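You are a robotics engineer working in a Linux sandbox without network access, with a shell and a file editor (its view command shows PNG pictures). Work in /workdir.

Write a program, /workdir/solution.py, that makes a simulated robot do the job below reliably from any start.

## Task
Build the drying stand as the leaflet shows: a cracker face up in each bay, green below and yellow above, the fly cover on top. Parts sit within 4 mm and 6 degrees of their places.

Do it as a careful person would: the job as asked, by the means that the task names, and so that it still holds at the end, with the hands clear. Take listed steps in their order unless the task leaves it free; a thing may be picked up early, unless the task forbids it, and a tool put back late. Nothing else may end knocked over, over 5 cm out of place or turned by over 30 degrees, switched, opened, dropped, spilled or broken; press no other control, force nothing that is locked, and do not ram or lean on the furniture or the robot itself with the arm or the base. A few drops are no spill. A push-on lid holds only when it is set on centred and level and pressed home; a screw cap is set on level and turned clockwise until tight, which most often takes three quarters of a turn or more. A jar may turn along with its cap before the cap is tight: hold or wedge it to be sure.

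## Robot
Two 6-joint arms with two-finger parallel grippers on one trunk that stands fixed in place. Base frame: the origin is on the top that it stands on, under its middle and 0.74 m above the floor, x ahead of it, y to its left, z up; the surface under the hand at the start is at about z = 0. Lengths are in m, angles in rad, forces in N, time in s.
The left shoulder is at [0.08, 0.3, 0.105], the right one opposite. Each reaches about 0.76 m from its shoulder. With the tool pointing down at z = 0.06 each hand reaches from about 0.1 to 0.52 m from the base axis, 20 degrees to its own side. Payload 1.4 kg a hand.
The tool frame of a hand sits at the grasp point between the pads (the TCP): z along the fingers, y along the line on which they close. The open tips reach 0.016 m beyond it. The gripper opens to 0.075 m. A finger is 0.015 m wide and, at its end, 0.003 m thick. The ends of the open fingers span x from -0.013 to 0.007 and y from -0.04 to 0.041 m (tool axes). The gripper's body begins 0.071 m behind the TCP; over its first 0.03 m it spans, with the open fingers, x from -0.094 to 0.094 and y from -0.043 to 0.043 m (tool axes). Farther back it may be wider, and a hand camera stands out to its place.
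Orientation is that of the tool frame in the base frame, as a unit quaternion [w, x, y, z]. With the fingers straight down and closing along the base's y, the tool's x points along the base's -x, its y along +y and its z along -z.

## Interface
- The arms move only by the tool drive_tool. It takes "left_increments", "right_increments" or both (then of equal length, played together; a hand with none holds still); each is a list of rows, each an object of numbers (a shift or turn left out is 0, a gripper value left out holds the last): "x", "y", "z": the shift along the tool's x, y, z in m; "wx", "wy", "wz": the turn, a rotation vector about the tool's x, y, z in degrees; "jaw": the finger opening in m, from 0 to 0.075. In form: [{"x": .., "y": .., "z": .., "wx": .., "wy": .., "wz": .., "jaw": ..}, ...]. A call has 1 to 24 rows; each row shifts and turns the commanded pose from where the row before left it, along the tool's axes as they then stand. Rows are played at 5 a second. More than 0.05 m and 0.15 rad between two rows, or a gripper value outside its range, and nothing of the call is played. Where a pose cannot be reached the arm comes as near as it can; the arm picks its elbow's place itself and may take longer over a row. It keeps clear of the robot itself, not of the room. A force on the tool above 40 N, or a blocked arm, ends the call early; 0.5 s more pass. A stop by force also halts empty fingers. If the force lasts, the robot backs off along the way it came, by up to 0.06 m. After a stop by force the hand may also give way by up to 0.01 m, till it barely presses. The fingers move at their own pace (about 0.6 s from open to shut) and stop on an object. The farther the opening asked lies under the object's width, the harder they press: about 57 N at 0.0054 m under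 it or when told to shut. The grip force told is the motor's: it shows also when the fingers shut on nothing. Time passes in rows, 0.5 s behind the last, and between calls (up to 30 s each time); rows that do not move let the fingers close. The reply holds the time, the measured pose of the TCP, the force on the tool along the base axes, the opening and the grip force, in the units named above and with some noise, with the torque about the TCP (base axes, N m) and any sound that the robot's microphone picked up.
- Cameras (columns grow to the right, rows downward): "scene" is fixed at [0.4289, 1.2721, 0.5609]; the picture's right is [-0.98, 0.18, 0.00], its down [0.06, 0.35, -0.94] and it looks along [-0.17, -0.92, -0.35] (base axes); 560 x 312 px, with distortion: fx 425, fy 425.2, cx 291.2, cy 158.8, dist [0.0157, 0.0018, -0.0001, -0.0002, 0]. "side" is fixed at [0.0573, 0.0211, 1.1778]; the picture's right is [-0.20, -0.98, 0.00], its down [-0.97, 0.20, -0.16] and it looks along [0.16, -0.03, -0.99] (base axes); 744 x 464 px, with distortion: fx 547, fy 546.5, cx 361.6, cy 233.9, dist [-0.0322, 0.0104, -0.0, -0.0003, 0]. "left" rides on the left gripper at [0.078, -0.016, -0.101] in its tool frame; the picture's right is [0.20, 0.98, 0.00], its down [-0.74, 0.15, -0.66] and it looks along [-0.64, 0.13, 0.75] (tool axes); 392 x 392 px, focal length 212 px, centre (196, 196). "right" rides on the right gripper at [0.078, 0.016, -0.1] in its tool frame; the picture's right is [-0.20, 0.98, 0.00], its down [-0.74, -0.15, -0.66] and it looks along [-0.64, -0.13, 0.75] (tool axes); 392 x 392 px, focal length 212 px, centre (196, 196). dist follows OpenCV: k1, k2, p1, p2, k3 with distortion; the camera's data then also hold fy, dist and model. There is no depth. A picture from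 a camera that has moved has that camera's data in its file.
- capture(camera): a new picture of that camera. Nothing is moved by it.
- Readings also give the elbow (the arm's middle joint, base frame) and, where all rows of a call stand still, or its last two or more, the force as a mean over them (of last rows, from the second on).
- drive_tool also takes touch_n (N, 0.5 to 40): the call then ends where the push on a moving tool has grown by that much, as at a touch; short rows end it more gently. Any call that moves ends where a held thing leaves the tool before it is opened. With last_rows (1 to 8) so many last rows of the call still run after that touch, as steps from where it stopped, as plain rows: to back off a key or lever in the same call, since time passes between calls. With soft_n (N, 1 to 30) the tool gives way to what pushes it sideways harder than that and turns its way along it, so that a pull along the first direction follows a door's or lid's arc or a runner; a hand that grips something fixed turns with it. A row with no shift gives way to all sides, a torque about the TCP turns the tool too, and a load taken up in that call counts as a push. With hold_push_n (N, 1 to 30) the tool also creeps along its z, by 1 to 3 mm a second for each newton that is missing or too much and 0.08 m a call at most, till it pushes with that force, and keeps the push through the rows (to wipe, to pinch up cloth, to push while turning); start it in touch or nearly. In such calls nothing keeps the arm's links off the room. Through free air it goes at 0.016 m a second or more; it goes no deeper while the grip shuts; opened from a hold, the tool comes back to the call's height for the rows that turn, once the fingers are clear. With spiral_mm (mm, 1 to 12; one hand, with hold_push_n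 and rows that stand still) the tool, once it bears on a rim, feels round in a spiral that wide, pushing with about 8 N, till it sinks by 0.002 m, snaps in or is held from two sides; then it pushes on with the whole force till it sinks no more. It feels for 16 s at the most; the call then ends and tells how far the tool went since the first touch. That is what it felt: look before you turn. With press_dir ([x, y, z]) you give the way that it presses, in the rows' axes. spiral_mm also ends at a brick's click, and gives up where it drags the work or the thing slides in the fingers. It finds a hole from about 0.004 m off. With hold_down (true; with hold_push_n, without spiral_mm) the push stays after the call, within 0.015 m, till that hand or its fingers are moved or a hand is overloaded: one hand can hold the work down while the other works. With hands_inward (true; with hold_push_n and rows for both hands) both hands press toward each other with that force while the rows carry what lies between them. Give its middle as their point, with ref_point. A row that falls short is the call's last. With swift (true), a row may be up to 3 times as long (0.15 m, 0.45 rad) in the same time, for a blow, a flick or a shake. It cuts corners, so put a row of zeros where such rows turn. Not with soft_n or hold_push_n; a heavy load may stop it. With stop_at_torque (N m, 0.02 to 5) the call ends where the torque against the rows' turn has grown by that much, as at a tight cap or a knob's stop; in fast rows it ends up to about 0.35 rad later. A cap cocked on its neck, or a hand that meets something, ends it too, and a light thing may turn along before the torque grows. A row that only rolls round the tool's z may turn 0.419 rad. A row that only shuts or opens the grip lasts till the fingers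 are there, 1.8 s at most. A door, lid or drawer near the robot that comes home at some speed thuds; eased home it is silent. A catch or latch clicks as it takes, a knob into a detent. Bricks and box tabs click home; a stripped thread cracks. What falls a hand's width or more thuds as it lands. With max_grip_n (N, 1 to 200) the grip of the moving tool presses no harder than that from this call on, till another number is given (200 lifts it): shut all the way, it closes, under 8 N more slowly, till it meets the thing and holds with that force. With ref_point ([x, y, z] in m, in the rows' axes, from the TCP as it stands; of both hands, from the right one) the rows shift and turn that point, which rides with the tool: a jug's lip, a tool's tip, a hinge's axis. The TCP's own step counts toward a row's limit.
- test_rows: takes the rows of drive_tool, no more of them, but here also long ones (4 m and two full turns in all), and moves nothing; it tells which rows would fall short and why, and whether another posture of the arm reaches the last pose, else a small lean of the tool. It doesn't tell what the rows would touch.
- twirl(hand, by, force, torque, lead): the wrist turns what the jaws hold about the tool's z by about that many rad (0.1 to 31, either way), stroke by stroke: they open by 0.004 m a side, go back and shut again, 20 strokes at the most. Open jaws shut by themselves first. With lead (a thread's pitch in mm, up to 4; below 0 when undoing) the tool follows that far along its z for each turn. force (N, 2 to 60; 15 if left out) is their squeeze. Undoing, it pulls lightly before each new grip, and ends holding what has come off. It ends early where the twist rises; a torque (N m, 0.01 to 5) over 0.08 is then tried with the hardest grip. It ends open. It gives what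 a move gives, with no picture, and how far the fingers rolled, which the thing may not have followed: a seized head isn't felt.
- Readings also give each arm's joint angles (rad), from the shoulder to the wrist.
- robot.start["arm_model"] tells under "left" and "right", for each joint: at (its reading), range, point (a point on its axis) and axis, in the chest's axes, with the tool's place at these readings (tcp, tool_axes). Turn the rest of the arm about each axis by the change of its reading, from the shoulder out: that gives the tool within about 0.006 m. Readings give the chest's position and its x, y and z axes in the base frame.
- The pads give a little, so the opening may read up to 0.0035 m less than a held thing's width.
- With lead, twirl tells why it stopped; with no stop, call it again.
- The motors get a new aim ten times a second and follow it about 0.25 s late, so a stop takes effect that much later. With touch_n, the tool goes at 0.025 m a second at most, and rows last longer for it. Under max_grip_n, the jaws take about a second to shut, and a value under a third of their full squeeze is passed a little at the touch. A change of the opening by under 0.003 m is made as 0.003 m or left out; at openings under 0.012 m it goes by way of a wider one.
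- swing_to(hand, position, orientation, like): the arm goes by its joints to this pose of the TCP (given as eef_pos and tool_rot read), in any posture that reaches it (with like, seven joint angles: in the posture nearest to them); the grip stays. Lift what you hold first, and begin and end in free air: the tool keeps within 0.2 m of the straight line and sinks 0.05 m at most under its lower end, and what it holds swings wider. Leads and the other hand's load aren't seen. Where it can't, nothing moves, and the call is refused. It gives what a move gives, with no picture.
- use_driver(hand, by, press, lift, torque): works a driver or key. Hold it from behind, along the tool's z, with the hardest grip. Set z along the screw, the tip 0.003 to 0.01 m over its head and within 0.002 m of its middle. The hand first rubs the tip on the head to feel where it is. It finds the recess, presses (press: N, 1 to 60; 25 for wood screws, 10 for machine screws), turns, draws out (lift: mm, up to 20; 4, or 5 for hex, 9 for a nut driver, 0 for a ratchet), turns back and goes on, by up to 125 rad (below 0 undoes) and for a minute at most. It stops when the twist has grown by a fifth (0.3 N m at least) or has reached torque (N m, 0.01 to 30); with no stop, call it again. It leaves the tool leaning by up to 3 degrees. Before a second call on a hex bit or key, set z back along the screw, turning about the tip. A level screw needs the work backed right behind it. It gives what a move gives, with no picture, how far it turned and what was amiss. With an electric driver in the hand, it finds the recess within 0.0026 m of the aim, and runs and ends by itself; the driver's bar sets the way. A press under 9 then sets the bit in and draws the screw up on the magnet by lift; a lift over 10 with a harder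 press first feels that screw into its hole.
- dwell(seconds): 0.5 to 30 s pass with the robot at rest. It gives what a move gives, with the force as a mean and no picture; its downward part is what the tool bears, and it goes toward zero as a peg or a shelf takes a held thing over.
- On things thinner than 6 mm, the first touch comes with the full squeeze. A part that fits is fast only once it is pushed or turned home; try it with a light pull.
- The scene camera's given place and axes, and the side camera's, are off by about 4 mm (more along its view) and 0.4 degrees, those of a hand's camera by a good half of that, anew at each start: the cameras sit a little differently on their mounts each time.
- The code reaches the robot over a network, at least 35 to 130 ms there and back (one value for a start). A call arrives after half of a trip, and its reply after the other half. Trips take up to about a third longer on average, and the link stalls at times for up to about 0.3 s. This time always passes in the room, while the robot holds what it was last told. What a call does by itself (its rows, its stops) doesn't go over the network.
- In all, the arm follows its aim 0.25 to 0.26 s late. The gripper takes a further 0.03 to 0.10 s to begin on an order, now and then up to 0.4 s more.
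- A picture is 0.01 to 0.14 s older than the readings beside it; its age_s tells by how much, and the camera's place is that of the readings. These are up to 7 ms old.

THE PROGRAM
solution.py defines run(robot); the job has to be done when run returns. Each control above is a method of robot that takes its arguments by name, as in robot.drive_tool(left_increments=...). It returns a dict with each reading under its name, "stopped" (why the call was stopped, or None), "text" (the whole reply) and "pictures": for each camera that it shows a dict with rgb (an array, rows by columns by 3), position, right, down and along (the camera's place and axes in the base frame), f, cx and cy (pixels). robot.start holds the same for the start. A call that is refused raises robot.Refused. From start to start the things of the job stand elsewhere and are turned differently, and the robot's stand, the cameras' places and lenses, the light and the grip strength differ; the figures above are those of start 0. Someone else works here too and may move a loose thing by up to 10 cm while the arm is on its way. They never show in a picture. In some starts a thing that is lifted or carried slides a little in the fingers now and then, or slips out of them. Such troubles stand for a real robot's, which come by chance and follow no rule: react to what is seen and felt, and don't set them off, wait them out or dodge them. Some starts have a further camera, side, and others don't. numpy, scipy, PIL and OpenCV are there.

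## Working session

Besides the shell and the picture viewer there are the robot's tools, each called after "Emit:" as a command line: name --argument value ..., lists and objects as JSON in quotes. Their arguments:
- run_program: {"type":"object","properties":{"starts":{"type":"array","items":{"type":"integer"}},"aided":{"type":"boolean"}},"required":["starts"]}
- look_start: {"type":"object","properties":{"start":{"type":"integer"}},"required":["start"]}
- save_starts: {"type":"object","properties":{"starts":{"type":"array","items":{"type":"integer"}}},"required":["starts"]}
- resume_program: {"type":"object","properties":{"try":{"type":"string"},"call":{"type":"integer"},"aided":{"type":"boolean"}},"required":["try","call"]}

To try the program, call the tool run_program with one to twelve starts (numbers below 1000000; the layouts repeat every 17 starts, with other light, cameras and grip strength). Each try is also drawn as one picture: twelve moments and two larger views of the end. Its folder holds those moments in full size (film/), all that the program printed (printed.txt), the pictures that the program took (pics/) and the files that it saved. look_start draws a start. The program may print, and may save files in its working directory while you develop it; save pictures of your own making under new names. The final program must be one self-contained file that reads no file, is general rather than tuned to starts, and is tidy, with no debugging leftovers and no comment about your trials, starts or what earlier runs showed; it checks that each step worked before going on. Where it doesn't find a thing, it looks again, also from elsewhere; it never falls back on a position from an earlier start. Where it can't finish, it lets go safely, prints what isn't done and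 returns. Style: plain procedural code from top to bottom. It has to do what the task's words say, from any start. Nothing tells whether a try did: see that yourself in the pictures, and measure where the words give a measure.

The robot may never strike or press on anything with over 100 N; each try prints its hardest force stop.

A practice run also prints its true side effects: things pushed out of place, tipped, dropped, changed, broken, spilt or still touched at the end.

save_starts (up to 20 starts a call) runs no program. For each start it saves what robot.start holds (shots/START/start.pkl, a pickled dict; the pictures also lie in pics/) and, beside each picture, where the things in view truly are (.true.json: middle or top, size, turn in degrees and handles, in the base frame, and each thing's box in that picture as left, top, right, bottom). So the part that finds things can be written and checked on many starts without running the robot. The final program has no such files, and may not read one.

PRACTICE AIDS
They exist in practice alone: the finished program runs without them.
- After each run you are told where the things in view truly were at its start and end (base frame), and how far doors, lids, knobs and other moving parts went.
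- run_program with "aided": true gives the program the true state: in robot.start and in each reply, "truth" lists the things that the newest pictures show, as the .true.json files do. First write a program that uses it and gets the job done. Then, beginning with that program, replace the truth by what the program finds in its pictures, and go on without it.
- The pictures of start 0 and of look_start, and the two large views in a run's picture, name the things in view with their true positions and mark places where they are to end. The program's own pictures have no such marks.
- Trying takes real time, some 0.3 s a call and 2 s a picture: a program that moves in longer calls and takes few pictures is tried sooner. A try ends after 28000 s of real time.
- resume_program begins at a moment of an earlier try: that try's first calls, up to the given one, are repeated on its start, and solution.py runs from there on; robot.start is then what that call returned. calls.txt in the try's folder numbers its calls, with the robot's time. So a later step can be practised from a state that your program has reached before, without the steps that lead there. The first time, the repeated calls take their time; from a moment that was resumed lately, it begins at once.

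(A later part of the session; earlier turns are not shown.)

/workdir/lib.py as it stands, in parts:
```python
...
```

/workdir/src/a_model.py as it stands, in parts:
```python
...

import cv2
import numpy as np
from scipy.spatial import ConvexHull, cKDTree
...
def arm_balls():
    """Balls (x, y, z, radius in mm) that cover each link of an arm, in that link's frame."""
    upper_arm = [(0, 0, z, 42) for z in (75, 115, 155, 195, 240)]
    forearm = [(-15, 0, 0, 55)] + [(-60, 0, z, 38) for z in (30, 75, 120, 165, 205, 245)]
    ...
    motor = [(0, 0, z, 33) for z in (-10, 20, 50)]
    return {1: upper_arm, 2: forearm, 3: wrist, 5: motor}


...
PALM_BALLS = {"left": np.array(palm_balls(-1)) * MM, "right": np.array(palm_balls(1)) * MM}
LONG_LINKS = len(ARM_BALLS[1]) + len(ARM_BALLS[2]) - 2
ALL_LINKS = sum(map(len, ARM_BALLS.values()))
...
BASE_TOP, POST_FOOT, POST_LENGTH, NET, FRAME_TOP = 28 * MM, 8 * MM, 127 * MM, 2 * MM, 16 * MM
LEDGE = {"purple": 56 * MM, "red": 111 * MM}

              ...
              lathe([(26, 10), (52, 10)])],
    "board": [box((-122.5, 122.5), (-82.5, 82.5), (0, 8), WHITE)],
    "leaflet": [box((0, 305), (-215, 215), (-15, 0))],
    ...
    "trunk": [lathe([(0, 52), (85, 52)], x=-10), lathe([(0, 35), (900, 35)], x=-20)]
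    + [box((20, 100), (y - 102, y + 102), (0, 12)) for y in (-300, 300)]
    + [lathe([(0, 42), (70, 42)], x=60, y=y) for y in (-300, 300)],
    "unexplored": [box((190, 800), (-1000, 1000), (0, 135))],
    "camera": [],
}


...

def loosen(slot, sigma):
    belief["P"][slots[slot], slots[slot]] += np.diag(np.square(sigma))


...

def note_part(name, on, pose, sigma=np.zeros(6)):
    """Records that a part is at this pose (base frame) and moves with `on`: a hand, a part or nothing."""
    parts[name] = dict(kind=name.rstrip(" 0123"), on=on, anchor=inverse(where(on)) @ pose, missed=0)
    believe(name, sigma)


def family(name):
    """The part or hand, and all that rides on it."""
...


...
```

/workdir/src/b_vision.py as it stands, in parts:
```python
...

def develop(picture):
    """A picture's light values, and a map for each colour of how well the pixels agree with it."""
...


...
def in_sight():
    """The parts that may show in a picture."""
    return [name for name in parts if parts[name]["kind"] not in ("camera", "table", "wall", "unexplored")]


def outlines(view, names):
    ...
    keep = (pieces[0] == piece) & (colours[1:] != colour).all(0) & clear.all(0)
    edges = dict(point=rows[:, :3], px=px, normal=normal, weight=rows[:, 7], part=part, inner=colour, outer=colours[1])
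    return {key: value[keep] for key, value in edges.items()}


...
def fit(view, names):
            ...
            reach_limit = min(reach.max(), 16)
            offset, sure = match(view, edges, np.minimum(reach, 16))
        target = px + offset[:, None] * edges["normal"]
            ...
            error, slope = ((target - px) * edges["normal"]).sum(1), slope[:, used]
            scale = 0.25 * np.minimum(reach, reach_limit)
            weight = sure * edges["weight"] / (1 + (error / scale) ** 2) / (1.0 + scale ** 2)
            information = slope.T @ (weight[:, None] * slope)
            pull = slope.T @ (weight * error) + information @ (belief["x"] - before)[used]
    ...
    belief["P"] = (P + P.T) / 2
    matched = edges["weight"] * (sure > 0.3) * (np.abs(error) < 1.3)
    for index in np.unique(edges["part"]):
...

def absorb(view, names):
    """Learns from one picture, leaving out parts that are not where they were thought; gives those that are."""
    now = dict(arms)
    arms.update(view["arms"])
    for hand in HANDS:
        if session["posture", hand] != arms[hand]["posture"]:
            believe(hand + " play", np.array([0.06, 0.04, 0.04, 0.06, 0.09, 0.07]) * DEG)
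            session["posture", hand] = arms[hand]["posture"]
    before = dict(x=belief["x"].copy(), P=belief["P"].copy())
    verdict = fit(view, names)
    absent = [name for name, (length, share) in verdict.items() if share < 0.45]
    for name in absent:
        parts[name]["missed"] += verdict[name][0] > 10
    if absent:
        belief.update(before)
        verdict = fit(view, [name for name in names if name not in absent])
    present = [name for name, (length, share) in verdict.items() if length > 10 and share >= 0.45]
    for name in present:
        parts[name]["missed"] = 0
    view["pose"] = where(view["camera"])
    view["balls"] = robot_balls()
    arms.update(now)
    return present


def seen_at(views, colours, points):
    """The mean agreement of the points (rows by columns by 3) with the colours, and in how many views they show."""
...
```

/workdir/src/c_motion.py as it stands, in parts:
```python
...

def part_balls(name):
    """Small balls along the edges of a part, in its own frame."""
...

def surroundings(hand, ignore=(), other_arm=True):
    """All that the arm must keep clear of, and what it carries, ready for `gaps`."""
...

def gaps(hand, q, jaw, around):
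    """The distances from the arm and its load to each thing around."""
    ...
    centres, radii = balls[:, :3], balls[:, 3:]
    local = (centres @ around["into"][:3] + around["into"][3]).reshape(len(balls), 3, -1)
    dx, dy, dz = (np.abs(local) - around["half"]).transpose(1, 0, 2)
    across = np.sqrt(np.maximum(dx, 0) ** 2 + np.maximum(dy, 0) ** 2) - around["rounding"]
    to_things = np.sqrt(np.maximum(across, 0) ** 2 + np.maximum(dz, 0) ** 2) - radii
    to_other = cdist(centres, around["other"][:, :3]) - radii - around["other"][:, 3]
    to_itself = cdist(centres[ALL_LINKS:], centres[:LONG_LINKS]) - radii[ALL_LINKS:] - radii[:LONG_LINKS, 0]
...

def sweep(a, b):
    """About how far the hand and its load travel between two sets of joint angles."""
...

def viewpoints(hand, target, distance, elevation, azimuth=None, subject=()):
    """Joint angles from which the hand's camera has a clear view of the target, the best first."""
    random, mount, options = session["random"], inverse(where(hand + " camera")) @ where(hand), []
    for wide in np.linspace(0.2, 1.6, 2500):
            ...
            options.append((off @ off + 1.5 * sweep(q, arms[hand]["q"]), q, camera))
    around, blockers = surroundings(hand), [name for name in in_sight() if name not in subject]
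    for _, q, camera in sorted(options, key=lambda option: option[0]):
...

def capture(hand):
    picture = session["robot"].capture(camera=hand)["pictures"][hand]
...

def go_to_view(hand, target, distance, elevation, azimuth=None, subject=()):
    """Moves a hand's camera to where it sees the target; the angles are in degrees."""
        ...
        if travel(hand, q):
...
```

View /workdir/v/m.png

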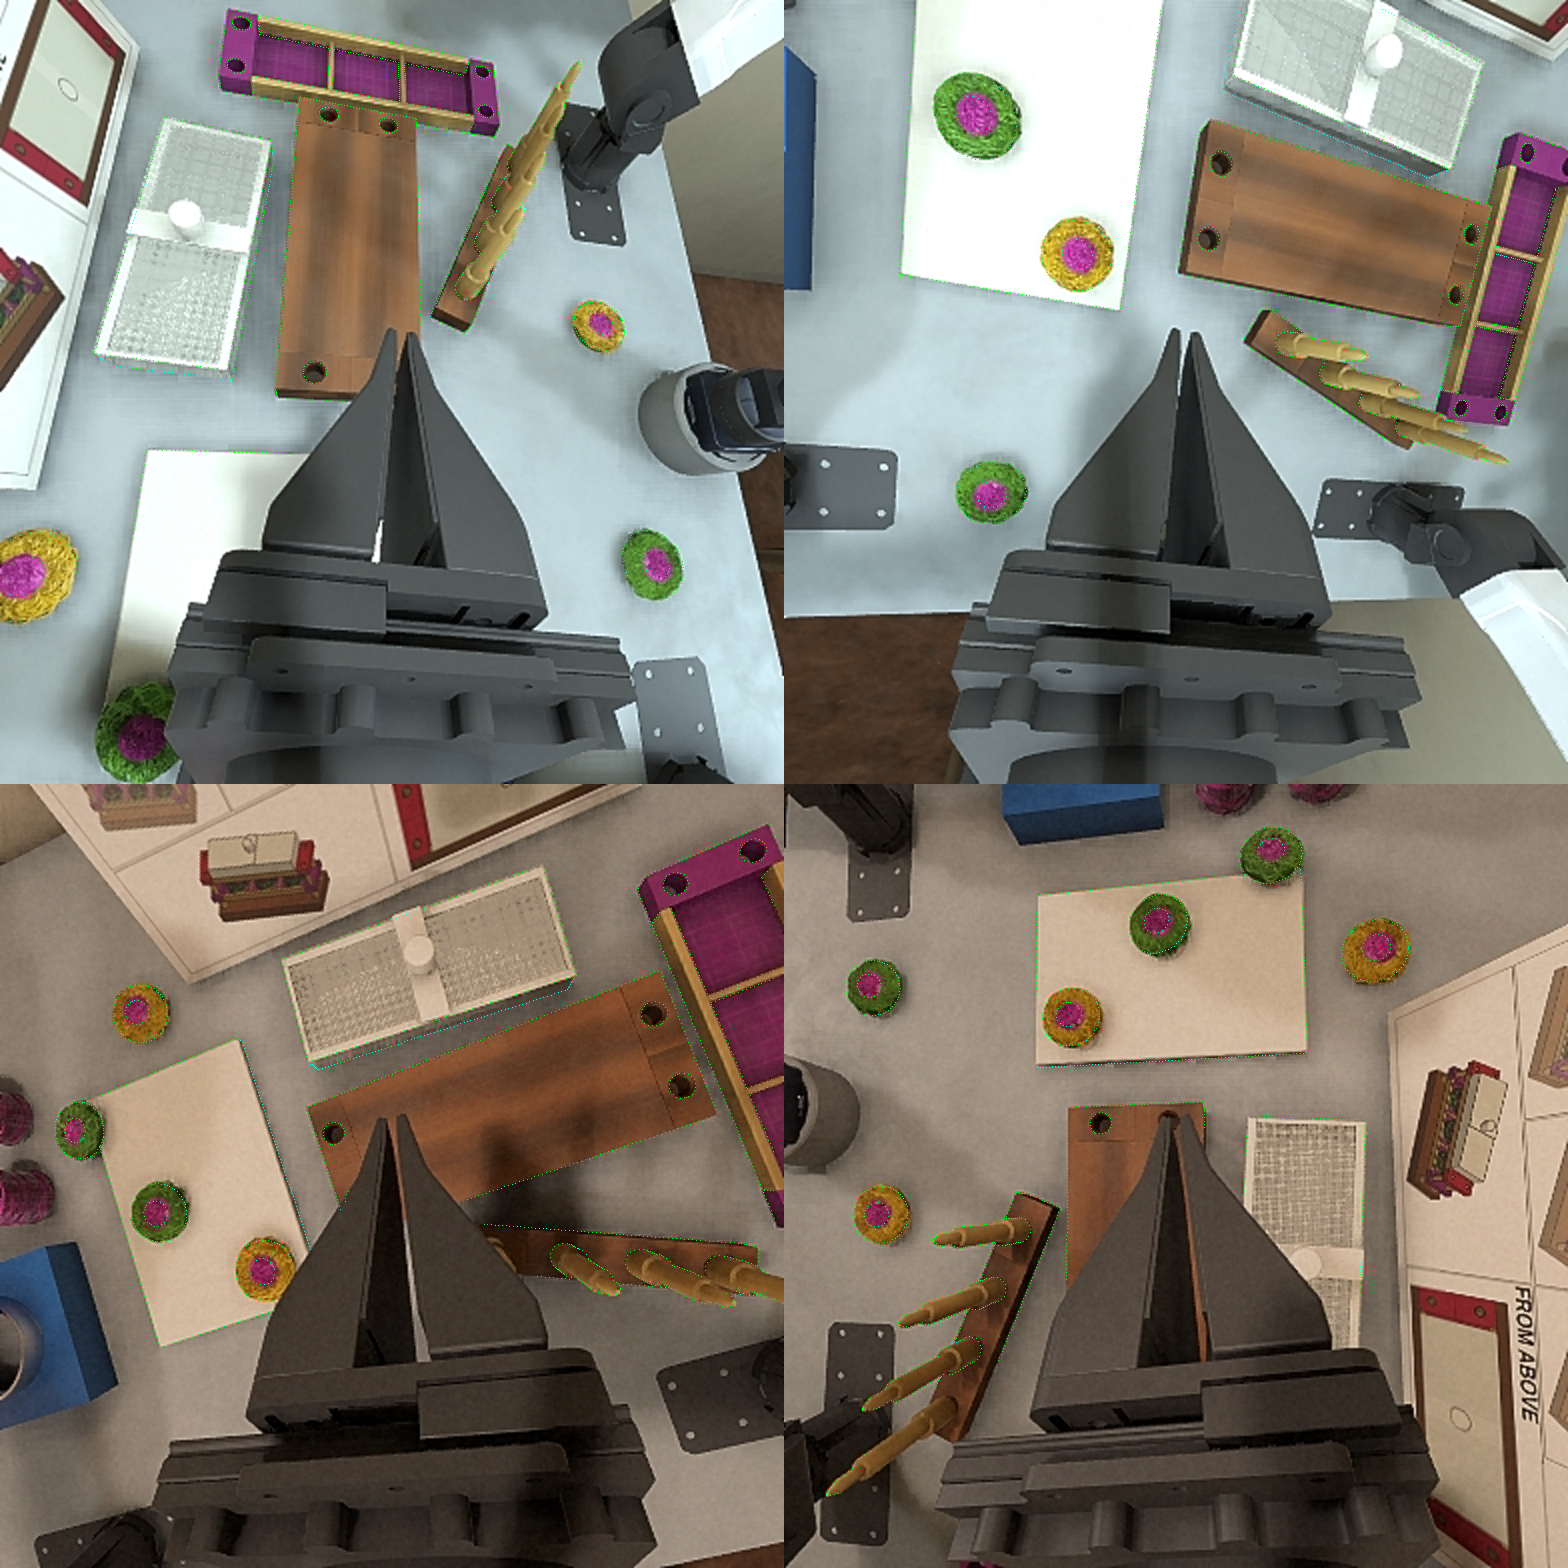

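```bash
cd /workdir && python3 - <<'E'
s=open('src/a_model.py').read()
s=s.replace('''    upper_arm = [(0, 0, z, 42)''','''    foot = [(0, 0, -75, 48), (0, 0, -38, 50), (12, 0, 0, 52)]
    upper_arm = [(0, 0, z, 42)''').replace("return {1: upper_arm,","return {0: foot, 1: upper_arm,")
s=s.replace("LONG_LINKS = len(ARM_BALLS[1]) + len(ARM_BALLS[2]) - 2","FOOT_BALLS = len(ARM_BALLS[0])\nLONG_LINKS = FOOT_BALLS + len(ARM_BALLS[1]) + len(ARM_BALLS[2]) - 2")
s=s.replace('''for y in (-300, 300)]
    + [lathe([(0, 42), (70, 42)], x=60, y=y) for y in (-300, 300)],''','''for y in (-300, 300)],''')
s=s.replace('''"board": [box((-122.5, 122.5), (-82.5, 82.5), (0, 8), WHITE)],''','''"board": [box((-122.5, 122.5), (-82.5, 82.5), (7.7, 8), WHITE), box((-122.3, 122.3), (-82.3, 82.3), (0, 7.7))],''')
s=s.replace('''def loosen(slot, sigma):
    belief["P"][slots[slot], slots[slot]] += np.diag(np.square(sigma))
''','''def loosen(slot, sigma, axes=np.eye(4)):
    """Allows for an unseen motion of this size, along and about the given axes of the slot's own frame."""
    belief["P"][slots[slot], slots[slot]] += adjoint(axes) @ np.diag(np.square(sigma)) @ adjoint(axes).T
''')
s=s.replace('''def note_part(name, on, pose, sigma=np.zeros(6)):
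    """Records that a part is at this pose (base frame) and moves with `on`: a hand, a part or nothing."""
    parts[name] = dict(kind=name.rstrip(" 0123"), on=on,''','''def kind_of(name):
    return name.rstrip(" 0123")


def note_part(name, on, pose, sigma=np.zeros(6)):
    """Records that a part is at this pose (base frame) and moves with `on`: a hand, a part or nothing."""
    parts[name] = dict(kind=kind_of(name), on=on,''')
s=s.replace('''def family(name):''','''def between(a, b):
    """The pose of b in the frame of a."""
    return inverse(where(a)) @ where(b)


def family(name):''')
open('src/a_model.py','w').write(s)

s=open('src/b_vision.py').read()
s=s.replace('''            weight = sure * edges["weight"] / (1 + (error / scale) ** 2) / (1.0 + scale ** 2)
''','''            weight = sure * edges["weight"] / (1 + (error / scale) ** 2) / (1.0 + scale ** 2)
''')
a=s.index('def absorb'); b=s.index('def seen_at')
s=s[:a]+'''def absorb(view, names):
    """Learns from one picture, leaving out parts that are not where they were thought; gives those that are."""
    now = dict(arms)
    arms.update(view["arms"])
    for hand in HANDS:
        if session["posture", hand] != arms[hand]["posture"]:
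            believe(hand + " play", np.array([0.06, 0.04, 0.04, 0.06, 0.09, 0.07]) * DEG)
            loosen(hand + " joints", np.full(6, 0.01 * DEG))
            session["posture", hand] = arms[hand]["posture"]
    before = dict(x=belief["x"].copy(), P=belief["P"].copy())
    verdict = view["verdict"] = fit(view, names)
    absent = [name for name, (length, share) in verdict.items() if share < LEAST_SHARE.get(kind_of(name), 0.6)]
    if absent:
        belief.update(before)
        fit(view, [name for name in names if name not in absent])
    shown = [name for name, (length, share) in verdict.items() if length > 10]
    for name in shown:
        parts[name]["missed"] = parts[name]["missed"] + 1 if name in absent else 0
    view["pose"] = where(view["camera"])
    view["balls"] = robot_balls()
    arms.update(now)
    return [name for name in shown if name not in absent]


'''+s[b:]
s=s.replace('''def develop(picture):''','''# How far the true outline may stray from the modelled one (mm), and how much of it must be matched.
ROUGHNESS = {"green": 1.5, "yellow": 1.5}
LEAST_SHARE = {"green": 0.45, "yellow": 0.45, "cover": 0.5, "board": 0.5}


def develop(picture):''')
s=s.replace('''    edges = dict(point=rows[:, :3], px=px, normal=normal, weight=rows[:, 7], part=part, inner=colour, outer=colours[1])
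''','''    rough = np.array([ROUGHNESS.get(kind_of(name), 0.15) for name in names])[part] * MM * view["f"] / rows[:, 8]
    edges = dict(point=rows[:, :3], px=px, normal=normal, weight=rows[:, 7], rough=rough, part=part,
                 inner=colour, outer=colours[1])
''')
s=s.replace('''            offset, sure = match(view, edges, np.minimum(reach, 16))''','''            offset, sure = match(view, edges, np.minimum(reach + edges["rough"], 16))''')
s=s.replace('''            scale = 0.25 * np.minimum(reach, reach_limit)
''','''            scale = np.hypot(0.25 * np.minimum(reach, reach_limit), 1.5 * edges["rough"])
''')
s=s.replace('''(np.abs(error) < 1.3)''','''(np.abs(error) < np.hypot(1.3, 1.2 * edges["rough"]))''')
open('src/b_vision.py','w').write(s)

s=open('src/c_motion.py').read()
a=s.index('def surroundings'); b=s.index('def sweep')
s=s[:a]+'''def load_balls(name, in_tool):
    balls = part_balls(name)
    return np.column_stack([moved(in_tool, balls[:, :3]), balls[:, 3]])


def surroundings(hand, other_postures=None, **supposed):
    """All that the arm must keep clear of, and what it carries, ready for `gaps`.

    Parts may be supposed to be at other poses, or gone (None), and the other arm in other postures.
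    """
    held = [name for name in family(hand)[1:] if kind_of(name) != "camera" and name not in supposed]
    poses = {**{name: where(name) for name in parts if name not in held}, **supposed}
    placed = [(T, piece) for name, T in poses.items() if T is not None
              for piece in SHAPES[kind_of(name)] if piece["colour"] != HOLE]
    into = np.array([inverse(T @ shift(*piece["middle"]))[:3] for T, piece in placed])
    rounding = np.array([piece["rounding"] for _, piece in placed])
    half = np.array([piece["half"] for _, piece in placed]) - np.outer(rounding, (1, 1, 0))
    other = OTHER[hand]
    return dict(into=into.transpose(2, 1, 0).reshape(4, -1), half=half.T, rounding=rounding,
                load=np.concatenate([load_balls(name, between(hand, name)) for name in held] + [np.zeros((0, 4))]),
                other=np.concatenate([balls_of(other, q, arms[other]["jaw"])[0]
                                      for q in other_postures or [arms[other]["q"]]]))


def gaps(hand, q, jaw, around):
    """The distances from the arm and its load to each thing around, less a margin for all but the fingers."""
    balls, tool = balls_of(hand, q, jaw)
    balls[:ALL_LINKS, 3] += 5 * MM
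    balls[-len(PALM_BALLS[hand]):, 3] += 4 * MM
    balls = np.concatenate([balls, np.column_stack([moved(tool, around["load"][:, :3]), around["load"][:, 3]])])
    centres, radii = balls[:, :3], balls[:, 3:]
    local = (centres @ around["into"][:3] + around["into"][3]).reshape(len(balls), 3, -1)
    dx, dy, dz = (np.abs(local) - around["half"]).transpose(1, 0, 2)
    across = np.sqrt(np.maximum(dx, 0) ** 2 + np.maximum(dy, 0) ** 2) - around["rounding"]
    to_things = np.sqrt(np.maximum(across, 0) ** 2 + np.maximum(dz, 0) ** 2) - radii
    to_other = cdist(centres, around["other"][:, :3]) - radii - around["other"][:, 3]
    to_itself = cdist(centres[ALL_LINKS:], centres[:LONG_LINKS]) - radii[ALL_LINKS:] - radii[:LONG_LINKS, 0]
    to_clutter = session["clutter"].query(centres, distance_upper_bound=0.1)[0] - radii[:, 0] - 8 * MM
    return np.append(to_things[FOOT_BALLS:].min(0),
                     [to_other.min() - 0.015, to_itself.min() + 5 * MM, min(to_clutter[FOOT_BALLS:].min(), 1)])


'''+s[b:]
s=s.replace("def viewpoints(hand, target, distance, elevation, azimuth=None, subject=()):","def viewpoints(hand, target, distance, elevation, azimuth, subject, other_postures):")
s=s.replace("around, blockers = surroundings(hand), [","around, blockers = surroundings(hand, other_postures), [")
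s=s.replace("def go_to_view(hand, target, distance, elevation, azimuth=None, subject=()):","def go_to_view(hand, target, distance, elevation, azimuth=None, subject=(), other_postures=None):")
s=s.replace("elevation * DEG, side, subject)):","elevation * DEG, side, subject, other_postures)):")
s=s.replace("inverse(where(hand + \" camera\")) @ where(hand), []","between(hand + \" camera\", hand), []")
s=s.replace("0.018","CLEAR").replace("def part_balls","CLEAR = 16 * MM\n\n\ndef part_balls")
open('src/c_motion.py','w').write(s)
E
cat > src/d_find.py <<'E'


# ---------------------------------------------------------------------------------- finding

# Postures from which the hand cameras overlook the top between them.
SURVEY = {
    "left": [(0.7, 0.2, 1.5, 1.4, 0.9, -1.5), (-0.3, 0.1, 1.8, 1.0, 1.0, -1.9), (-0.8, 0.3, 1.3, 0.8, 0.8, -1.9),
             (-1.4, -0.2, 1.7, 1.4, -0.5, 1.8), (-0.8, -0.5, 2.0, 1.4, -0.9, 1.8), (0.0, -0.3, 1.6, 1.4, -0.3, 1.4),
             (0.5, -0.8, 2.3, 1.4, -0.3, 1.9)],
    "right": [(0.2, 0.3, 1.6, 1.2, 1.2, -1.8), (0.3, -0.1, 1.9, 1.3, 1.2, -1.6), (1.2, -0.1, 1.7, 1.3, 0.7, -1.8),
              (0.2, 0.3, 1.3, 1.4, -0.8, 1.7), (-0.2, -0.3, 1.7, 1.4, -0.1, 1.6), (-0.3, -1.0, 2.2, 1.4, -0.8, 1.9)],
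}
CRACKERS = ("green", "yellow")
POSTS = [f"post {i}" for i in range(4)]
LOOSE = ["holder", "purple", "red", "board", "cover"] + [f"{colour} {i}" for colour in CRACKERS for i in range(3)]


def trackable():
    return [name for name in in_sight() if kind_of(name) not in ("leaflet", "trunk")]


def look(hand):
    """Takes a picture and learns from it; its "present" lists the parts that were seen where they belong."""
    view = capture(hand)
    view["present"] = absorb(view, trackable())
    return view


def survey(scatter):
    """Takes pictures all over the top, from postures scattered by so many radians."""
    views = []
    for hand in HANDS:
        for q in SURVEY[hand]:
            q = np.clip(q + scatter * session["random"].normal(size=6), LOWEST + 0.08, HIGHEST - 0.08)
            if gaps(hand, q, arms[hand]["jaw"], surroundings(hand)).min() > CLEAR and travel(hand, q):
                views.append(look(hand))
        park(hand)
    return views


def resting_pose(pose):
    """How a cracker lies at this spot: on the top, on the board, or propped on the board's edge."""
    spot = shift(*pose[:2, 3])
    if "board" not in parts:
        return spot
    board = where("board")
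    local = moved(inverse(board), spot[:3, 3])[:2]
    outward = board[:2, :2] @ (local - np.clip(local, *np.outer((-1, 1), SHAPES["board"][0]["half"][:2])))
    if norm(outward) < 0.5 * MM:
        return spot @ shift(z=BOARD_TOP)
    if norm(outward) > CRACKER_RADIUS + MM:
        return spot
    slope = np.arctan2(BOARD_TOP, CRACKER_RADIUS + norm(outward) - MM)
    return (spot @ shift(z=CRACKER_RADIUS * np.sin(slope)) @ turn(Z, np.arctan2(outward[Y], outward[X]))
            @ turn(Y, slope))


def try_pose(name, pose, sigma, views):
    """Supposes a part to be near this pose, and keeps it there if the pictures bear that out."""
    known, before, known_slots = dict(parts), dict(x=belief["x"].copy(), P=belief["P"].copy()), dict(slots)
    note_part(name, None, pose, sigma)
    if name == "holder" and POSTS[0] not in parts:
        for post, x in zip(POSTS, HOLDER_HOLES):
            note_part(post, name, pose @ shift(x, 0, HOLDER_FLOOR), spread(0.3, 0, 0.5, 0))
    for view in views:
        absorb(view, family(name))
    lengths, shares = np.reshape([view["verdict"][name] for view in views if name in view["verdict"]], (-1, 2)).T
    least = LEAST_SHARE.get(kind_of(name), 0.7) + 0.08
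    if (lengths[shares > least] > 10).sum() >= 2 and lengths @ shares > least * lengths.sum():
        return True
    for store, old in ((parts, known), (belief, before), (slots, known_slots)):
        store.clear()
        store.update(old)
    return False


def look_for(name, views):
    """Finds a loose part in the pictures."""
    kind = kind_of(name)
    twins = [where(other)[:2, 3] for other in parts if kind_of(other) == kind and other != name]
    for score, pose in candidates(PLANS[kind], views, count=8 if kind in CRACKERS else 3):
        if score < 0.3 or any(norm(pose[:2, 3] - twin) < 0.04 for twin in twins):
            continue
        if kind in CRACKERS:
            if try_pose(name, resting_pose(pose), spread(6, 1, 1, 0), views):
                note_part(name, None, resting_pose(where(name)), spread(2, 0.5, 0.5, 0))
                return True
        elif try_pose(name, pose, spread(6, 0, 0, 3), views):
            return True
    return False


def find_base(views):
    """Finds the base in single pictures; seen from many postures, it also tells the errors of both arms."""
    found = [(*candidates(PLANS["base"], [view], count=1)[0], view) for view in views]
    found.sort(key=lambda entry: -entry[0])
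    return any(try_pose("base", pose, spread(30, 0, 0, 8), [view for _, _, view in found[i:] + found[:i]])
               for i, (_, pose, _) in enumerate(found[:3]))


def map_room(views):
    """Replaces the cautious first bounds by what the pictures show around the work."""
    session["clutter"] = cKDTree(find_clutter(views))
    score, leaflet = candidates(PLANS["leaflet"], views, count=1)[0]
    if score > 0.6:
        note_part("leaflet 0", None, leaflet @ turn(Y, -LEAFLET_SLOPE))
        note_part("leaflet 1", None, leaflet @ shift(-0.02, 0.72) @ turn(Y, -LEAFLET_SLOPE))
        note_part("wall 0", None, leaflet @ shift(0.165))
        note_part("unexplored", None, leaflet @ shift(-0.6, 1.72))
    else:
        del parts["unexplored"]


def widen_room():
    """The wall on the right is no nearer than any frame reaches."""
    reach = min(moved(where(name), part_balls(name)[:, :3])[:, Y].min() for name in ("purple", "red"))
    note_part("wall 1", None, shift(y=min(where("wall 1")[Y, 3], reach - 0.025)) @ turn(Z, -np.pi / 2))


def find_everything():
    """Looks over the top until all parts are found; gives those that are not."""
    views, missing = [], ["base"]
    for scatter in (0, 0.15, 0.25):
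        views += survey(scatter)
        if "base" in parts or find_base(views):
            missing = [name for name in LOOSE if name not in parts and not look_for(name, views) and name != "board"]
        if not missing:
            map_room(views)
            widen_room()
            break
    return missing


def search(name):
    """Looks for a part that is not where it was thought to be: first near there, then all over the top."""
    last, views = where(name)[:3, 3] * [1, 1, 0], []
    note_part("haze", None, shift(*last))
    note_part(name, None, shift(z=-1.0))
    for attempt in range(5):
        if attempt < 3:
            for hand in HANDS:
                target = last + session["random"].normal(size=3) * [0.03, 0.03, 0] * attempt
                if go_to_view(hand, target, 0.3, 70, session["random"].uniform(-180, 180), list(parts)):
                    views.append(look(hand))
                park(hand)
        else:
            views += survey(0.15 * (attempt - 3))
        if look_for(name, views):
            del parts["haze"]
            widen_room()
            return True
    return False
E
cat > src/e_handle.py <<'E'


# ---------------------------------------------------------------------------------- choosing a grasp

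FRAME_GRIP = dict(points=[(0, 42.25, 5), (0, -42.25, 5)], width=7.5, openings=(26,), force=40, spins=2, symmetry=2)
CRACKER_GRIP = dict(points=[(0, 0, 2.5)], width=55, openings=(62, 68, 75), force=5, spins=24, symmetry=24)

# How each kind of part is held: where the fingertips' lowest corner goes, its width there and the openings to
# come and go with (all mm), the squeeze (N), from how many sides it can be taken, and in how many turns it fits.
GRIPS = {"purple": FRAME_GRIP, "red": FRAME_GRIP, "green": CRACKER_GRIP, "yellow": CRACKER_GRIP,
         "post": dict(points=[(0, 0, 62)], width=14.2, openings=(30, 40), force=30, spins=24, symmetry=24),
         "cover": dict(points=[(0, 0, 34)], width=20, openings=(44,), force=25, spins=24, symmetry=2)}
LEANS = np.arange(-60, 46, 7.5) * DEG

# How far above its seat a part first comes near what takes it (m).
ENTRY = {"post": 0.02, "purple": 0.079, "red": 0.024, "green": 0.012, "yellow": 0.012, "cover": 0.004}


def grasp_pose(kind, point, lean, spin):
    """The tool's pose in the frame of the part."""
    sine = np.sin(lean)
    return (turn(Z, 2 * np.pi * spin / GRIPS[kind]["spins"]) @ shift(*np.array(point) * MM)
            @ shift(z=(6.5 - 5 * abs(sine)) * abs(sine) * MM) @ DOWN @ turn(Y, lean)
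            @ shift((5 * sine - 0.5) * MM, 0, -16 * MM))


def stances(hand, name, pose):
    """The ways in which a hand could have its fingers round a part at this pose, each with a cost."""
    kind, found = kind_of(name), []
    grip, around = GRIPS[kind], surroundings(hand, [RESTING], **{name: pose})
    for point, lean, spin in product(grip["points"], LEANS, range(grip["spins"])):
        grasp = grasp_pose(kind, point, lean, spin)
        q = motor_angles(hand, pose @ grasp, 0.08)
        if q is None or motor_angles(hand, shift(z=0.03) @ pose @ grasp, 0.05) is None:
            continue
        strain = np.exp(-np.minimum(q - LOWEST, HIGHEST - q) / 0.12).sum() + 0.6 * lean ** 2
        options = [(np.exp(-gap / (5 * MM)).sum(), jaw * MM) for jaw in grip["openings"]
                   for gap in [gaps(hand, q, jaw * MM, around)] if gap.min() > 0.8 * MM]
        if options:
            crowding, jaw = min(options)
            found.append(dict(hand=hand, name=name, pose=pose, grasp=grasp, q=q, jaw=jaw, spin=spin, around=around,
                              hold=(hand, point, lean, spin % (grip["spins"] // grip["symmetry"])),
                              cost=crowding + strain))
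    return found


def headroom(stance):
    """How far the hand must rise to be in free air, both with the part and without; 0 if it cannot."""
    if "headroom" not in stance:
        hand, name, jaw, stance["headroom"] = stance["hand"], stance["name"], stance["jaw"], 0
        loaded = dict(surroundings(hand, [RESTING], **{name: None}), load=load_balls(name, inverse(stance["grasp"])))
        for height in np.arange(0.015, 0.15, 0.01):
            q = motor_angles(hand, shift(z=height) @ stance["pose"] @ stance["grasp"], 0.05)
            gap = -1 if q is None else gaps(hand, q, jaw, stance["around"]).min()
            if gap < 0.8 * MM:
                break
            if height > 0.04 and gap > CLEAR and gaps(hand, q, jaw, loaded).min() > CLEAR:
                stance["headroom"] = height
                break
    return stance["headroom"]


def both_hands(name, pose):
    return [stance for hand in HANDS for stance in stances(hand, name, pose)]


def best_pair(takes, leaves):
    """The best stances to take a part and to leave it with one and the same hold; None if there are none."""
    pairs = [(take["cost"] + leave["cost"] + 0.3 * sweep(take["q"], leave["q"]), take, leave)
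             for take in takes for leave in leaves if take["hold"] == leave["hold"]]
    for _, take, leave in sorted(pairs, key=lambda pair: pair[0]):
        if headroom(take) and headroom(leave):
            return take, leave
    return None


def free_spots(name, near):
    """Poses on the bare top at which the part would lie well clear of all else, the nearest first."""
    random, spots = session["random"], []
    around = surroundings("left", **{name: None, "table": None})
    for x, y, angle in random.uniform((0.1, -0.6, 0), (0.5, 0.45, np.pi), (1500, 3)):
        pose = shift(x, y) @ turn(Z, angle)
        balls = load_balls(name, pose)[::3]
        room = min(distances(balls, around).min(), session["clutter"].query(balls[:, :3])[0].min() - 0.02)
        if room > 0.018:
            spots.append((norm(pose[:3, 3] - near) - 3 * min(room, 0.04), pose))
    taken = []
    for _, pose in sorted(spots, key=lambda spot: spot[0]):
        if all(norm(untwist(inverse(pose) @ other) * [1, 1, 1, 0, 0, 0.05]) > 0.06 for other in taken):
            taken.append(pose)
    return taken[:15]


def plan_move(names, goal):
    """Stances to take one of the parts and leave it at the goal, or else at a spot from which that can be done."""
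    takes = [stance for name in names for stance in both_hands(name, where(name))]
    leaves = both_hands(names[0], goal)
    pair = best_pair(takes, leaves)
    if pair:
        return *pair, True
    for name in names:
        own = [take for take in takes if take["name"] == name]
        for spot in free_spots(name, (where(name)[:3, 3] + goal[:3, 3]) / 2 * [0.8, 1, 0]) if own and leaves else []:
            halfway = both_hands(name, spot)
            pair = best_pair(own, halfway)
            if pair and best_pair(halfway, leaves):
                return *pair, False
    return None


# ---------------------------------------------------------------------------------- handling

def set_jaw(hand, opening, force=200):
    rows = [{"jaw": float(opening)}, {}]
    take_readings(session["robot"].drive_tool(**{hand + "_increments": rows}, max_grip_n=force))


def glide(hand, tool, stride=0.015):
    """Moves the tool along a straight line to this true pose."""
    start = where(hand)
    step = untwist(inverse(start) @ tool)
    count = int(norm(step[:3]) / 0.012) + 1
    stations = [motor_angles(hand, start @ twist(step * (i + 1) / count), -0.03) for i in range(count)]
    return all(q is not None for q in stations) and drive(hand, stations, stride)


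def offsets(points, pose, target):
    """How far the farthest of these points is beside its target, and how far the lowest is above it."""
    error = moved(pose, points) - moved(target, points)
    return norm(error[:, :2]).max(), error[:, Z].min()


def steer(hand, tool, points, tolerance, tries=5):
    """Glides to a pose, and corrects what friction leaves until the points (tool frame) are near enough."""
    for _ in range(tries):
        if not glide(hand, tool):
            return False
        beside, above = offsets(points, where(hand), tool)
        if max(beside, abs(above)) < tolerance:
            break
    return True


def holding(hand, name):
    return abs(arms[hand]["jaw"] - (GRIPS[kind_of(name)]["width"] - 1) * MM) < 3.5 * MM


def allow_slip(hand, name, size):
    """Allows for the part having slid between the pads by about so many mm, and turned by as many degrees."""
    turning = 0.25 if kind_of(name) in CRACKERS else 1
    loosen(name, size * np.array([MM, 0.3 * MM, MM, 0.3 * DEG * turning, DEG * turning, 0.3 * DEG * turning]),
           between(name, hand))


def check_hold(hand, name, cameras, slip):
    """Measures how the part sits in the hand; False if it is not there."""
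    for size in (slip, 4, 8):
        allow_slip(hand, name, size)
        seen = [name in look(camera)["present"] for camera in cameras]
        if holding(hand, name) and any(seen) and not parts[name]["missed"]:
            return True
    return holding(hand, name) and any(seen)


def take(stance):
    """Picks the part up and lifts it into free air; False if that did not work out."""
    hand, name, grasp, jaw, room = (stance[key] for key in ("hand", "name", "grasp", "jaw", "headroom"))
    grip, tips = GRIPS[kind_of(name)], np.array([[0, -jaw / 2, 0.016], [0, jaw / 2, 0.016]])
    if arms[hand]["jaw"] > jaw + 3 * MM:
        set_jaw(hand, jaw)
    if not (park(OTHER[hand]) and travel(hand, motor_angles(hand, shift(z=room) @ where(name) @ grasp, -1))):
        return False
    set_jaw(hand, jaw)
    loosen(name, spread(1.5, 0, 0, 0.5 * (grip["symmetry"] == 2)))
    for height, tolerance in ((max(room - 0.025, 0.024), 3 * MM), (0.014, 1.5 * MM), (0, 1 * MM), (None, None)):
        if name not in look(hand)["present"] and parts[name]["missed"]:
            break
        if height is None:
            set_jaw(hand, 0, grip["force"])
            if holding(hand, name):
                centring = shift(y=-(inverse(where(hand)) @ where(name) @ grasp)[Y, 3])
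                note_part(name, hand, where(hand) @ centring @ between(hand, name))
                lifted = glide(hand, shift(z=0.012) @ where(hand), 0.006)
                lifted = lifted and glide(hand, shift(z=room - 0.009) @ where(hand))
                return lifted and check_hold(hand, name, [hand], 1.5)
            set_jaw(hand, jaw)
            parts[name]["missed"] += 1
        elif not steer(hand, shift(z=height) @ where(name) @ grasp, tips, tolerance):
            break
    glide(hand, shift(z=room) @ stance["pose"] @ grasp)
    return False


def leave(stance, name, seat, on):
    """Carries the held part to its seat (a pose on the part `on`), lowers it there and lets go."""
    hand, room, kind = stance["hand"], stance["headroom"], kind_of(name)
    other, points = OTHER[hand], KEY_POINTS[kind]

    def tool_at(height):
        return shift(z=height) @ where(on) @ seat @ between(name, hand)

    postures = [motor_angles(hand, tool_at(height), -1) for height in (room, 0)]
    if any(q is None for q in postures) or not travel(hand, postures[0], 0.025) or not holding(hand, name):
        return False
    target = moved(where(on) @ seat, np.array([0, 0, ENTRY[kind] + 0.012]))
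    facing = np.degrees(np.arctan2(*(where(other + " camera")[1::-1, 3] - target[1::-1])))
    watched = go_to_view(other, target, 0.24, 40, None, family("base") + [name], postures)
    cameras = [other, hand] if watched else [hand]
    entry = ENTRY[kind] if on else 0.004
    for attempt in range(3):
        if not check_hold(hand, name, cameras, 2):
            return False
        blocked = False
        for height in [entry + 0.012, entry + 0.004] + list(np.linspace(entry, 0.5 * MM, int(entry / 0.008) + 2)[1:]):
            in_tool = moved(between(hand, name), points)
            if not steer(hand, tool_at(height), in_tool, 0.8 * MM, 6 if height > entry else 2):
                blocked = True
                break
            if on:
                loosen("base", spread(0.2, 0, 0, 0.05))
            if not check_hold(hand, name, cameras, 0.3):
                return False
            if offsets(points, where(name), shift(z=height) @ where(on) @ seat)[1] > 4 * MM:
                blocked = True
                break
        if not blocked:
            break
        glide(hand, tool_at(entry + 0.015))
    else:
        return False
    let_go(hand, name, stance["jaw"], on, where(on) @ seat)
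    glide(hand, shift(z=0.02) @ where(hand), 0.008)
    glide(hand, shift(z=room - 0.017) @ where(hand))
    for camera in cameras:
        look(camera)
    return True


def let_go(hand, name, opening, on, seat):
    pose = where(name)
    set_jaw(hand, opening)
    flat = shift(*pose[:2, 3], seat[Z, 3]) @ turn(Z, np.arctan2(pose[Y, X], pose[X, X]))
    sigma = spread(2, 0.3, 0.3, 0) if kind_of(name) in CRACKERS else spread(1.5, 2, 1, GRIPS[kind_of(name)]["symmetry"] == 2)
    note_part(name, on, flat, sigma)
E
cat > src/f_job.py <<'E'


# ---------------------------------------------------------------------------------- the job

def misplacement(name, seat):
    """How far a part is from its seat, in mm and in degrees."""
    error = inverse(seat) @ where(name)
    angle = np.arccos(min(error[Z, Z], 1))
    if GRIPS[kind_of(name)]["symmetry"] == 2:
        angle = np.hypot(angle, np.arcsin(error[Y, X]))
    middle = KEY_POINTS[kind_of(name)].mean(0)
    return norm(moved(error, middle) - middle) / MM, angle / DEG


def install(names, on, seat):
    """Brings one of the parts to the seat on the part `on` and checks it there; gives its name, or None."""
    for _ in range(8):
        for name in names:
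            if parts[name]["missed"] and not search(parts[name]["on"] if parts[name]["on"] == "holder" else name):
                return None
        plan = plan_move(names, where(on) @ seat)
        if plan is None:
            return None
        first, second, direct = plan
        name, hand = first["name"], first["hand"]
        turned = second["pose"] @ turn(Z, 2 * np.pi * (second["spin"] - first["spin"]) / GRIPS[kind_of(name)]["spins"])
        if not take(first):
            if parts[name]["on"] == hand:
                return None
            continue
        names = [name]
        parent = on if direct else None
        if not leave(second, name, inverse(where(parent)) @ turned, parent):
            return None
        distance, angle = misplacement(name, where(on) @ seat)
        if direct and not parts[name]["missed"] and distance < 3 and angle < 4:
            return name
    return None


def steps():
    """The leaflet's steps in their order: the kind of part, what it goes on, and where."""
    holes = sorted((shift(x * MM, y * MM, POST_FOOT) for x, y in HOLES), key=lambda T: -(where("base") @ T)[X, 3])
    for hole in holes:
        yield "post", "base", hole
    for frame, colour in (("purple", "green"), ("red", "yellow")):
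        yield frame, "base", shift(z=LEDGE[frame])
        for bay in sorted((shift(x * MM, 0, NET) for x in BAYS), key=lambda T: (where(frame) @ T)[Y, 3]):
            yield colour, frame, bay
    yield "cover", "red", shift(z=FRAME_TOP)


def build():
    """Does the job; gives what is left undone, or None."""
    missing = find_everything()
    if missing:
        return "nothing is built, since these were not found: " + ", ".join(missing)
    done = []
    for kind, on, seat in steps():
        name = install([name for name in parts if kind_of(name) == kind and name not in done], on, seat)
        if name is None:
            return f"a {kind} part is not in its place, nor are those that follow it"
        done.append(name)
    return None


def run(robot):
    begin(robot)
    for hand in HANDS:
        tool = where(hand)
        for share in (0.5, 1):
            glide(hand, shift(z=share * (0.19 - tool[Z, 3])) @ tool @ turn(Y, -25 * DEG * share), 0.03)
        set_jaw(hand, 4 * MM)
        park(hand)
    undone = build()
    for hand in HANDS:
        park(hand)
    print(f"Not done: {undone}." if undone else "The drying stand is built.")
E
python3 - <<'E'
s=open('/workdir/src/a_model.py').read()
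s=s.replace("import cv2\n","from itertools import product\n\nimport cv2\n")
s=s.replace('''LEDGE = {''','''BOARD_TOP, CRACKER_RADIUS, HOLDER_FLOOR, LEAFLET_SLOPE = 8 * MM, 27.5 * MM, 5.5 * MM, 62 * DEG
HOLDER_HOLES = np.array([-82.5, -27.5, 27.5, 82.5]) * MM
LEDGE = {''')
s=s.replace('''    "camera": [],
}
''','''    "haze": [box((-220, 220), (-220, 220), (0, 70))],
    "camera": [],
}

# The points of each part that must be well over their places as it is lowered (m).
KEY_POINTS = {kind: np.array(points) * MM for kinds, points in (
    (["post"], [(0, 0, 0), (0, 0, 40)]), (["purple", "red"], [(x, y, 0) for x, y in HOLES]),
    (["green", "yellow"], [(-10, 0, 0), (10, 0, 0)]), (["cover"], [(-112, 0, 0), (112, 0, 0)])) for kind in kinds}
''')
open('/workdir/src/a_model.py','w').write(s)
s=open('/workdir/src/b_vision.py').read()
s=s.replace('''"wall", "unexplored")]''','''"wall", "unexplored", "haze")]''')
open('/workdir/src/b_vision.py','w').write(s)
s=open('/workdir/src/c_motion.py').read()
s=s.replace('''    local = (centres @ around["into"][:3] + around["into"][3]).reshape(len(balls), 3, -1)
    dx, dy, dz = (np.abs(local) - around["half"]).transpose(1, 0, 2)
    across = np.sqrt(np.maximum(dx, 0) ** 2 + np.maximum(dy, 0) ** 2) - around["rounding"]
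    to_things = np.sqrt(np.maximum(across, 0) ** 2 + np.maximum(dz, 0) ** 2) - radii
''','')
s=s.replace("to_things[FOOT_BALLS:].min(0)","distances(balls[FOOT_BALLS:], around)")
s=s.replace('''def gaps(hand''','''def distances(balls, around):
    """The distance from the nearest of the balls to each piece around."""
    local = (balls[:, :3] @ around["into"][:3] + around["into"][3]).reshape(len(balls), 3, -1)
    dx, dy, dz = np.maximum(np.abs(local) - around["half"], 0).transpose(1, 0, 2)
    across = np.maximum(np.sqrt(dx ** 2 + dy ** 2) - around["rounding"], 0)
    return (np.sqrt(across ** 2 + dz ** 2) - balls[:, 3:]).min(0)


def gaps(hand''')
s=s.replace('''def capture(hand):''','''def park(hand):
    return sweep(arms[hand]["q"], RESTING) < 0.03 or travel(hand, RESTING)


def capture(hand):''')
open('/workdir/src/c_motion.py','w').write(s)
E
cat > t9.py <<'E'
exec(open('off.py').read())
import copy
for n in map(int,sys.argv[1:]):
    views,tr=load(n); t=time.time()
    for v in views: absorb(v,[])
    survey=lambda s: views if s==0 else []
    print('==',n,find_everything(),round(time.time()-t,1))
    print(errors(tr))
    for h in HANDS:
        arms[h]['q']=np.array([0,0.8,1.5,0.6,0,0]); T,S=pose_and_slope(h); p=moved(T,np.array([0,0,0.016])); J=np.hstack([np.eye(3),-np.cross(np.eye(3),p).T*1])@S
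        print(h,'tip sigma',np.sqrt(np.diag(J@belief['P']@J.T))*1000,'cam',estimate(h+' camera')[:3]*1000,np.sqrt(np.diag(belief['P'])[slots[h+' camera']])[:3]*1000,end=' ')
        arms[h]['q']=RESTING.copy()
    print()
    pickle.dump((belief,slots,parts,arms,{k:v for k,v in session.items() if k!='robot'}),open(f'v/state{n}.pkl','wb'))
E
python3 t9.py 0 2 3 6 8 10 11 13 15
```

```text
== 0 [] 15.0
base(13,-2,0 y-0.2) holder(1,1,0 y-0.0) post 0(0,1,-0 t0/0) post 1(0,1,-0 t0/0) post 2(0,1,-0 t0/0) post 3(-0,1,-0 t0/0) purple(-1,0,0 y-0.5) red(-2,0,0 y-0.8) board(0,0,0 y0.4) cover(1,-0,0 y-0.6) green 0(1,1,0 t0/0) green 1(0,2,0 t13/13) green 2(2,-0,-0 t14/15) yellow 0(-1,3,0 t0/0) yellow 1(1,-1,0 t0/0) yellow 2(-0,-0,-0 t12/12)
left tip sigma [3.479 5.135 2.953] cam [-1.648  0.632  1.083] [0.631 0.572 0.771] right tip sigma [3.094 5.076 2.896] cam [ 0.701 -3.669 -1.625] [0.712 0.686 0.809] 
== 2 [] 14.7
base(9,4,0 y0.3) holder(-0,-1,0 y0.6) post 0(-0,-1,-0 t0/0) post 1(-0,-1,-0 t0/0) post 2(-1,-1,-0 t0/0) post 3(-1,-1,-0 t0/0) purple(2,-2,0 y0.2) red(1,-1,0 y0.5) board(-2,0,0 y-0.2) cover(1,2,0 y0.0) green 0(-0,-0,0 t0/0) green 1(-2,0,0 t0/0) green 2(-3,-1,1 t14/14) yellow 0(0,-1,0 t0/0) yellow 1(-2,-2,0 t0/0) yellow 2(0,-0,-1 t14/14)
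left tip sigma [3.238 5.011 3.003] cam [-1.084  0.733  0.46 ] [0.66  0.626 0.98 ] right tip sigma [3.379 5.074 2.676] cam [-3.814 -2.222  0.762] [0.751 0.628 0.691] 
== 3 [] 14.1
base(-3,4,0 y-0.3) holder(0,-1,0 y0.3) post 0(1,-1,-0 t0/0) post 1(0,-0,-0 t0/0) post 2(0,-1,-0 t0/0) post 3(0,-1,-0 t0/0) purple(1,-0,0 y0.3) red(2,-0,0 y-0.2) board(0,1,0 y-0.3) cover(0,1,0 y0.1) green 0(-1,-1,0 t0/0) green 1(-0,1,0 t0/0) green 2(0,1,0 t13/13) yellow 0(0,0,0 t0/0) yellow 1(1,1,0 t0/0) yellow 2(0,1,0 t0/0)
left tip sigma [3.3   5.03  2.949] cam [ 0.969 -0.707  1.133] [0.64  0.652 0.831] right tip sigma [3.276 4.986 2.572] cam [-3.766 -0.815 -1.095] [0.684 0.59  0.614] 
== 6 [] 14.2
base(4,5,0 y0.7) holder(1,-1,0 y0.7) post 0(2,-1,-0 t0/0) post 1(1,-1,-0 t0/0) post 2(1,-1,-0 t0/0) post 3(0,-1,-0 t0/0) purple(3,0,0 y0.5) red(4,1,0 y0.7) board(-2,2,0 y0.4) cover(1,2,0 y0.7) green 0(-1,-2,0 t0/0) green 1(-4,1,0 t16/16) green 2(-2,2,0 t16/16) yellow 0(-3,-0,0 t0/0) yellow 1(-2,2,0 t0/0) yellow 2(-1,1,0 t0/0)
left tip sigma [3.289 5.057 3.101] cam [1.208 0.89  1.729] [0.654 0.669 0.924] right tip sigma [3.241 5.028 2.597] cam [-2.699 -0.521  1.462] [0.684 0.573 0.617] 
== 8 [] 14.7
base(-5,-1,0 y0.0) holder(0,0,0 y-0.1) post 0(0,-0,-0 t0/0) post 1(0,-0,-0 t0/0) post 2(1,0,-0 t0/0) post 3(0,0,-0 t0/0) purple(-0,-0,0 y-0.2) red(-1,-1,0 y-0.3) board(1,0,0 y0.0) cover(0,0,0 y-0.1) green 0(2,-1,0 t0/0) green 1(0,-1,0 t11/12) green 2(-0,-0,0 t0/0) yellow 0(1,-0,0 t0/0) yellow 1(2,-0,-0 t12/12) yellow 2(2,-0,0 t0/0)
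left tip sigma [3.519 5.052 2.696] cam [-0.925  0.208 -3.982] [0.587 0.502 0.662] right tip sigma [3.158 4.982 2.895] cam [-0.722 -2.654 -1.12 ] [0.735 0.71  0.811] 
== 10 [] 14.7
base(-9,4,0 y0.3) holder(0,-2,0 y0.6) post 0(1,-1,-0 t0/0) post 1(1,-1,-0 t0/0) post 2(0,-1,-0 t0/0) post 3(-0,-1,-0 t0/0) purple(3,-0,0 y0.8) red(5,-0,0 y0.8) board(-2,1,0 y0.6) cover(1,1,0 y0.2) green 0(-4,-1,0 t0/0) green 1(-2,4,0 t0/0) green 2(-4,1,0 t0/0) yellow 0(-2,-2,0 t0/0) yellow 1(2,-1,0 t0/0) yellow 2(0,2,-0 t14/15)
left tip sigma [3.641 4.957 2.615] cam [-1.925  1.932 -2.898] [0.569 0.512 0.654] right tip sigma [3.191 5.09  3.156] cam [-0.37  -0.956 -3.435] [0.727 0.736 0.981] 
== 11 [] 14.7
base(-2,2,0 y-0.1) holder(0,-0,0 y0.1) post 0(0,-1,-0 t0/0) post 1(0,-1,-0 t0/0) post 2(0,-0,-0 t0/0) post 3(0,0,-0 t0/0) purple(1,-1,0 y0.0) red(0,-0,0 y0.1) board(-0,0,0 y-0.4) cover(-0,0,0 y0.5) green 0(0,-0,1 t10/9) green 1(-1,1,0 t0/0) green 2(-1,-0,0 t0/0) yellow 0(-2,-1,-1 t10/10) yellow 1(-2,-1,0 t0/0) yellow 2(0,-1,0 t0/0)
left tip sigma [3.534 5.013 2.783] cam [ 0.509 -2.599 -4.346] [0.616 0.509 0.684] right tip sigma [3.041 4.955 2.82 ] cam [-1.513  0.834 -3.59 ] [0.721 0.683 0.834] 
== 13 [] 15.4
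base(-0,1,0 y-0.6) holder(-0,0,0 y0.2) post 0(-0,0,-0 t0/0) post 1(-0,1,-0 t0/0) post 2(-0,1,-0 t0/0) post 3(1,1,-0 t0/0) purple(-1,0,0 y-0.2) red(-2,-0,0 y-0.7) board(1,-1,0 y0.4) cover(-1,-0,0 y-0.6) green 0(-1,1,0 t0/0) green 1(-1,0,0 t0/0) green 2(-2,1,0 t0/0) yellow 0(-1,3,0 t0/0) yellow 1(1,-1,-0 t12/12) yellow 2(2,0,-0 t15/15)
left tip sigma [3.606 5.038 2.721] cam [ 0.15  -0.421  0.807] [0.603 0.486 0.704] right tip sigma [3.135 5.03  3.1  ] cam [ 0.939 -1.146  1.822] [0.795 0.751 1.026] 
== 15 [] 15.9
base(-1,2,0 y-0.1) holder(1,1,0 y0.2) post 0(1,0,-0 t0/0) post 1(0,0,-0 t0/0) post 2(1,-0,-0 t0/0) post 3(1,0,-0 t0/0) purple(-0,-0,0 y-0.4) red(-1,-0,0 y-0.5) board(1,0,0 y-0.1) cover(-0,-0,0 y-0.1) green 0(1,-0,0 t0/0) green 1(2,1,0 t0/0) green 2(3,-0,-0 t12/12) yellow 0(-0,-1,0 t0/0) yellow 1(1,-1,0 t0/0) yellow 2(1,1,0 t0/0)
left tip sigma [3.243 5.015 2.897] cam [-2.041  0.409 -1.773] [0.64  0.645 0.887] right tip sigma [3.28  4.971 2.45 ] cam [-2.014 -2.104  1.441] [0.673 0.558 0.599] 
```

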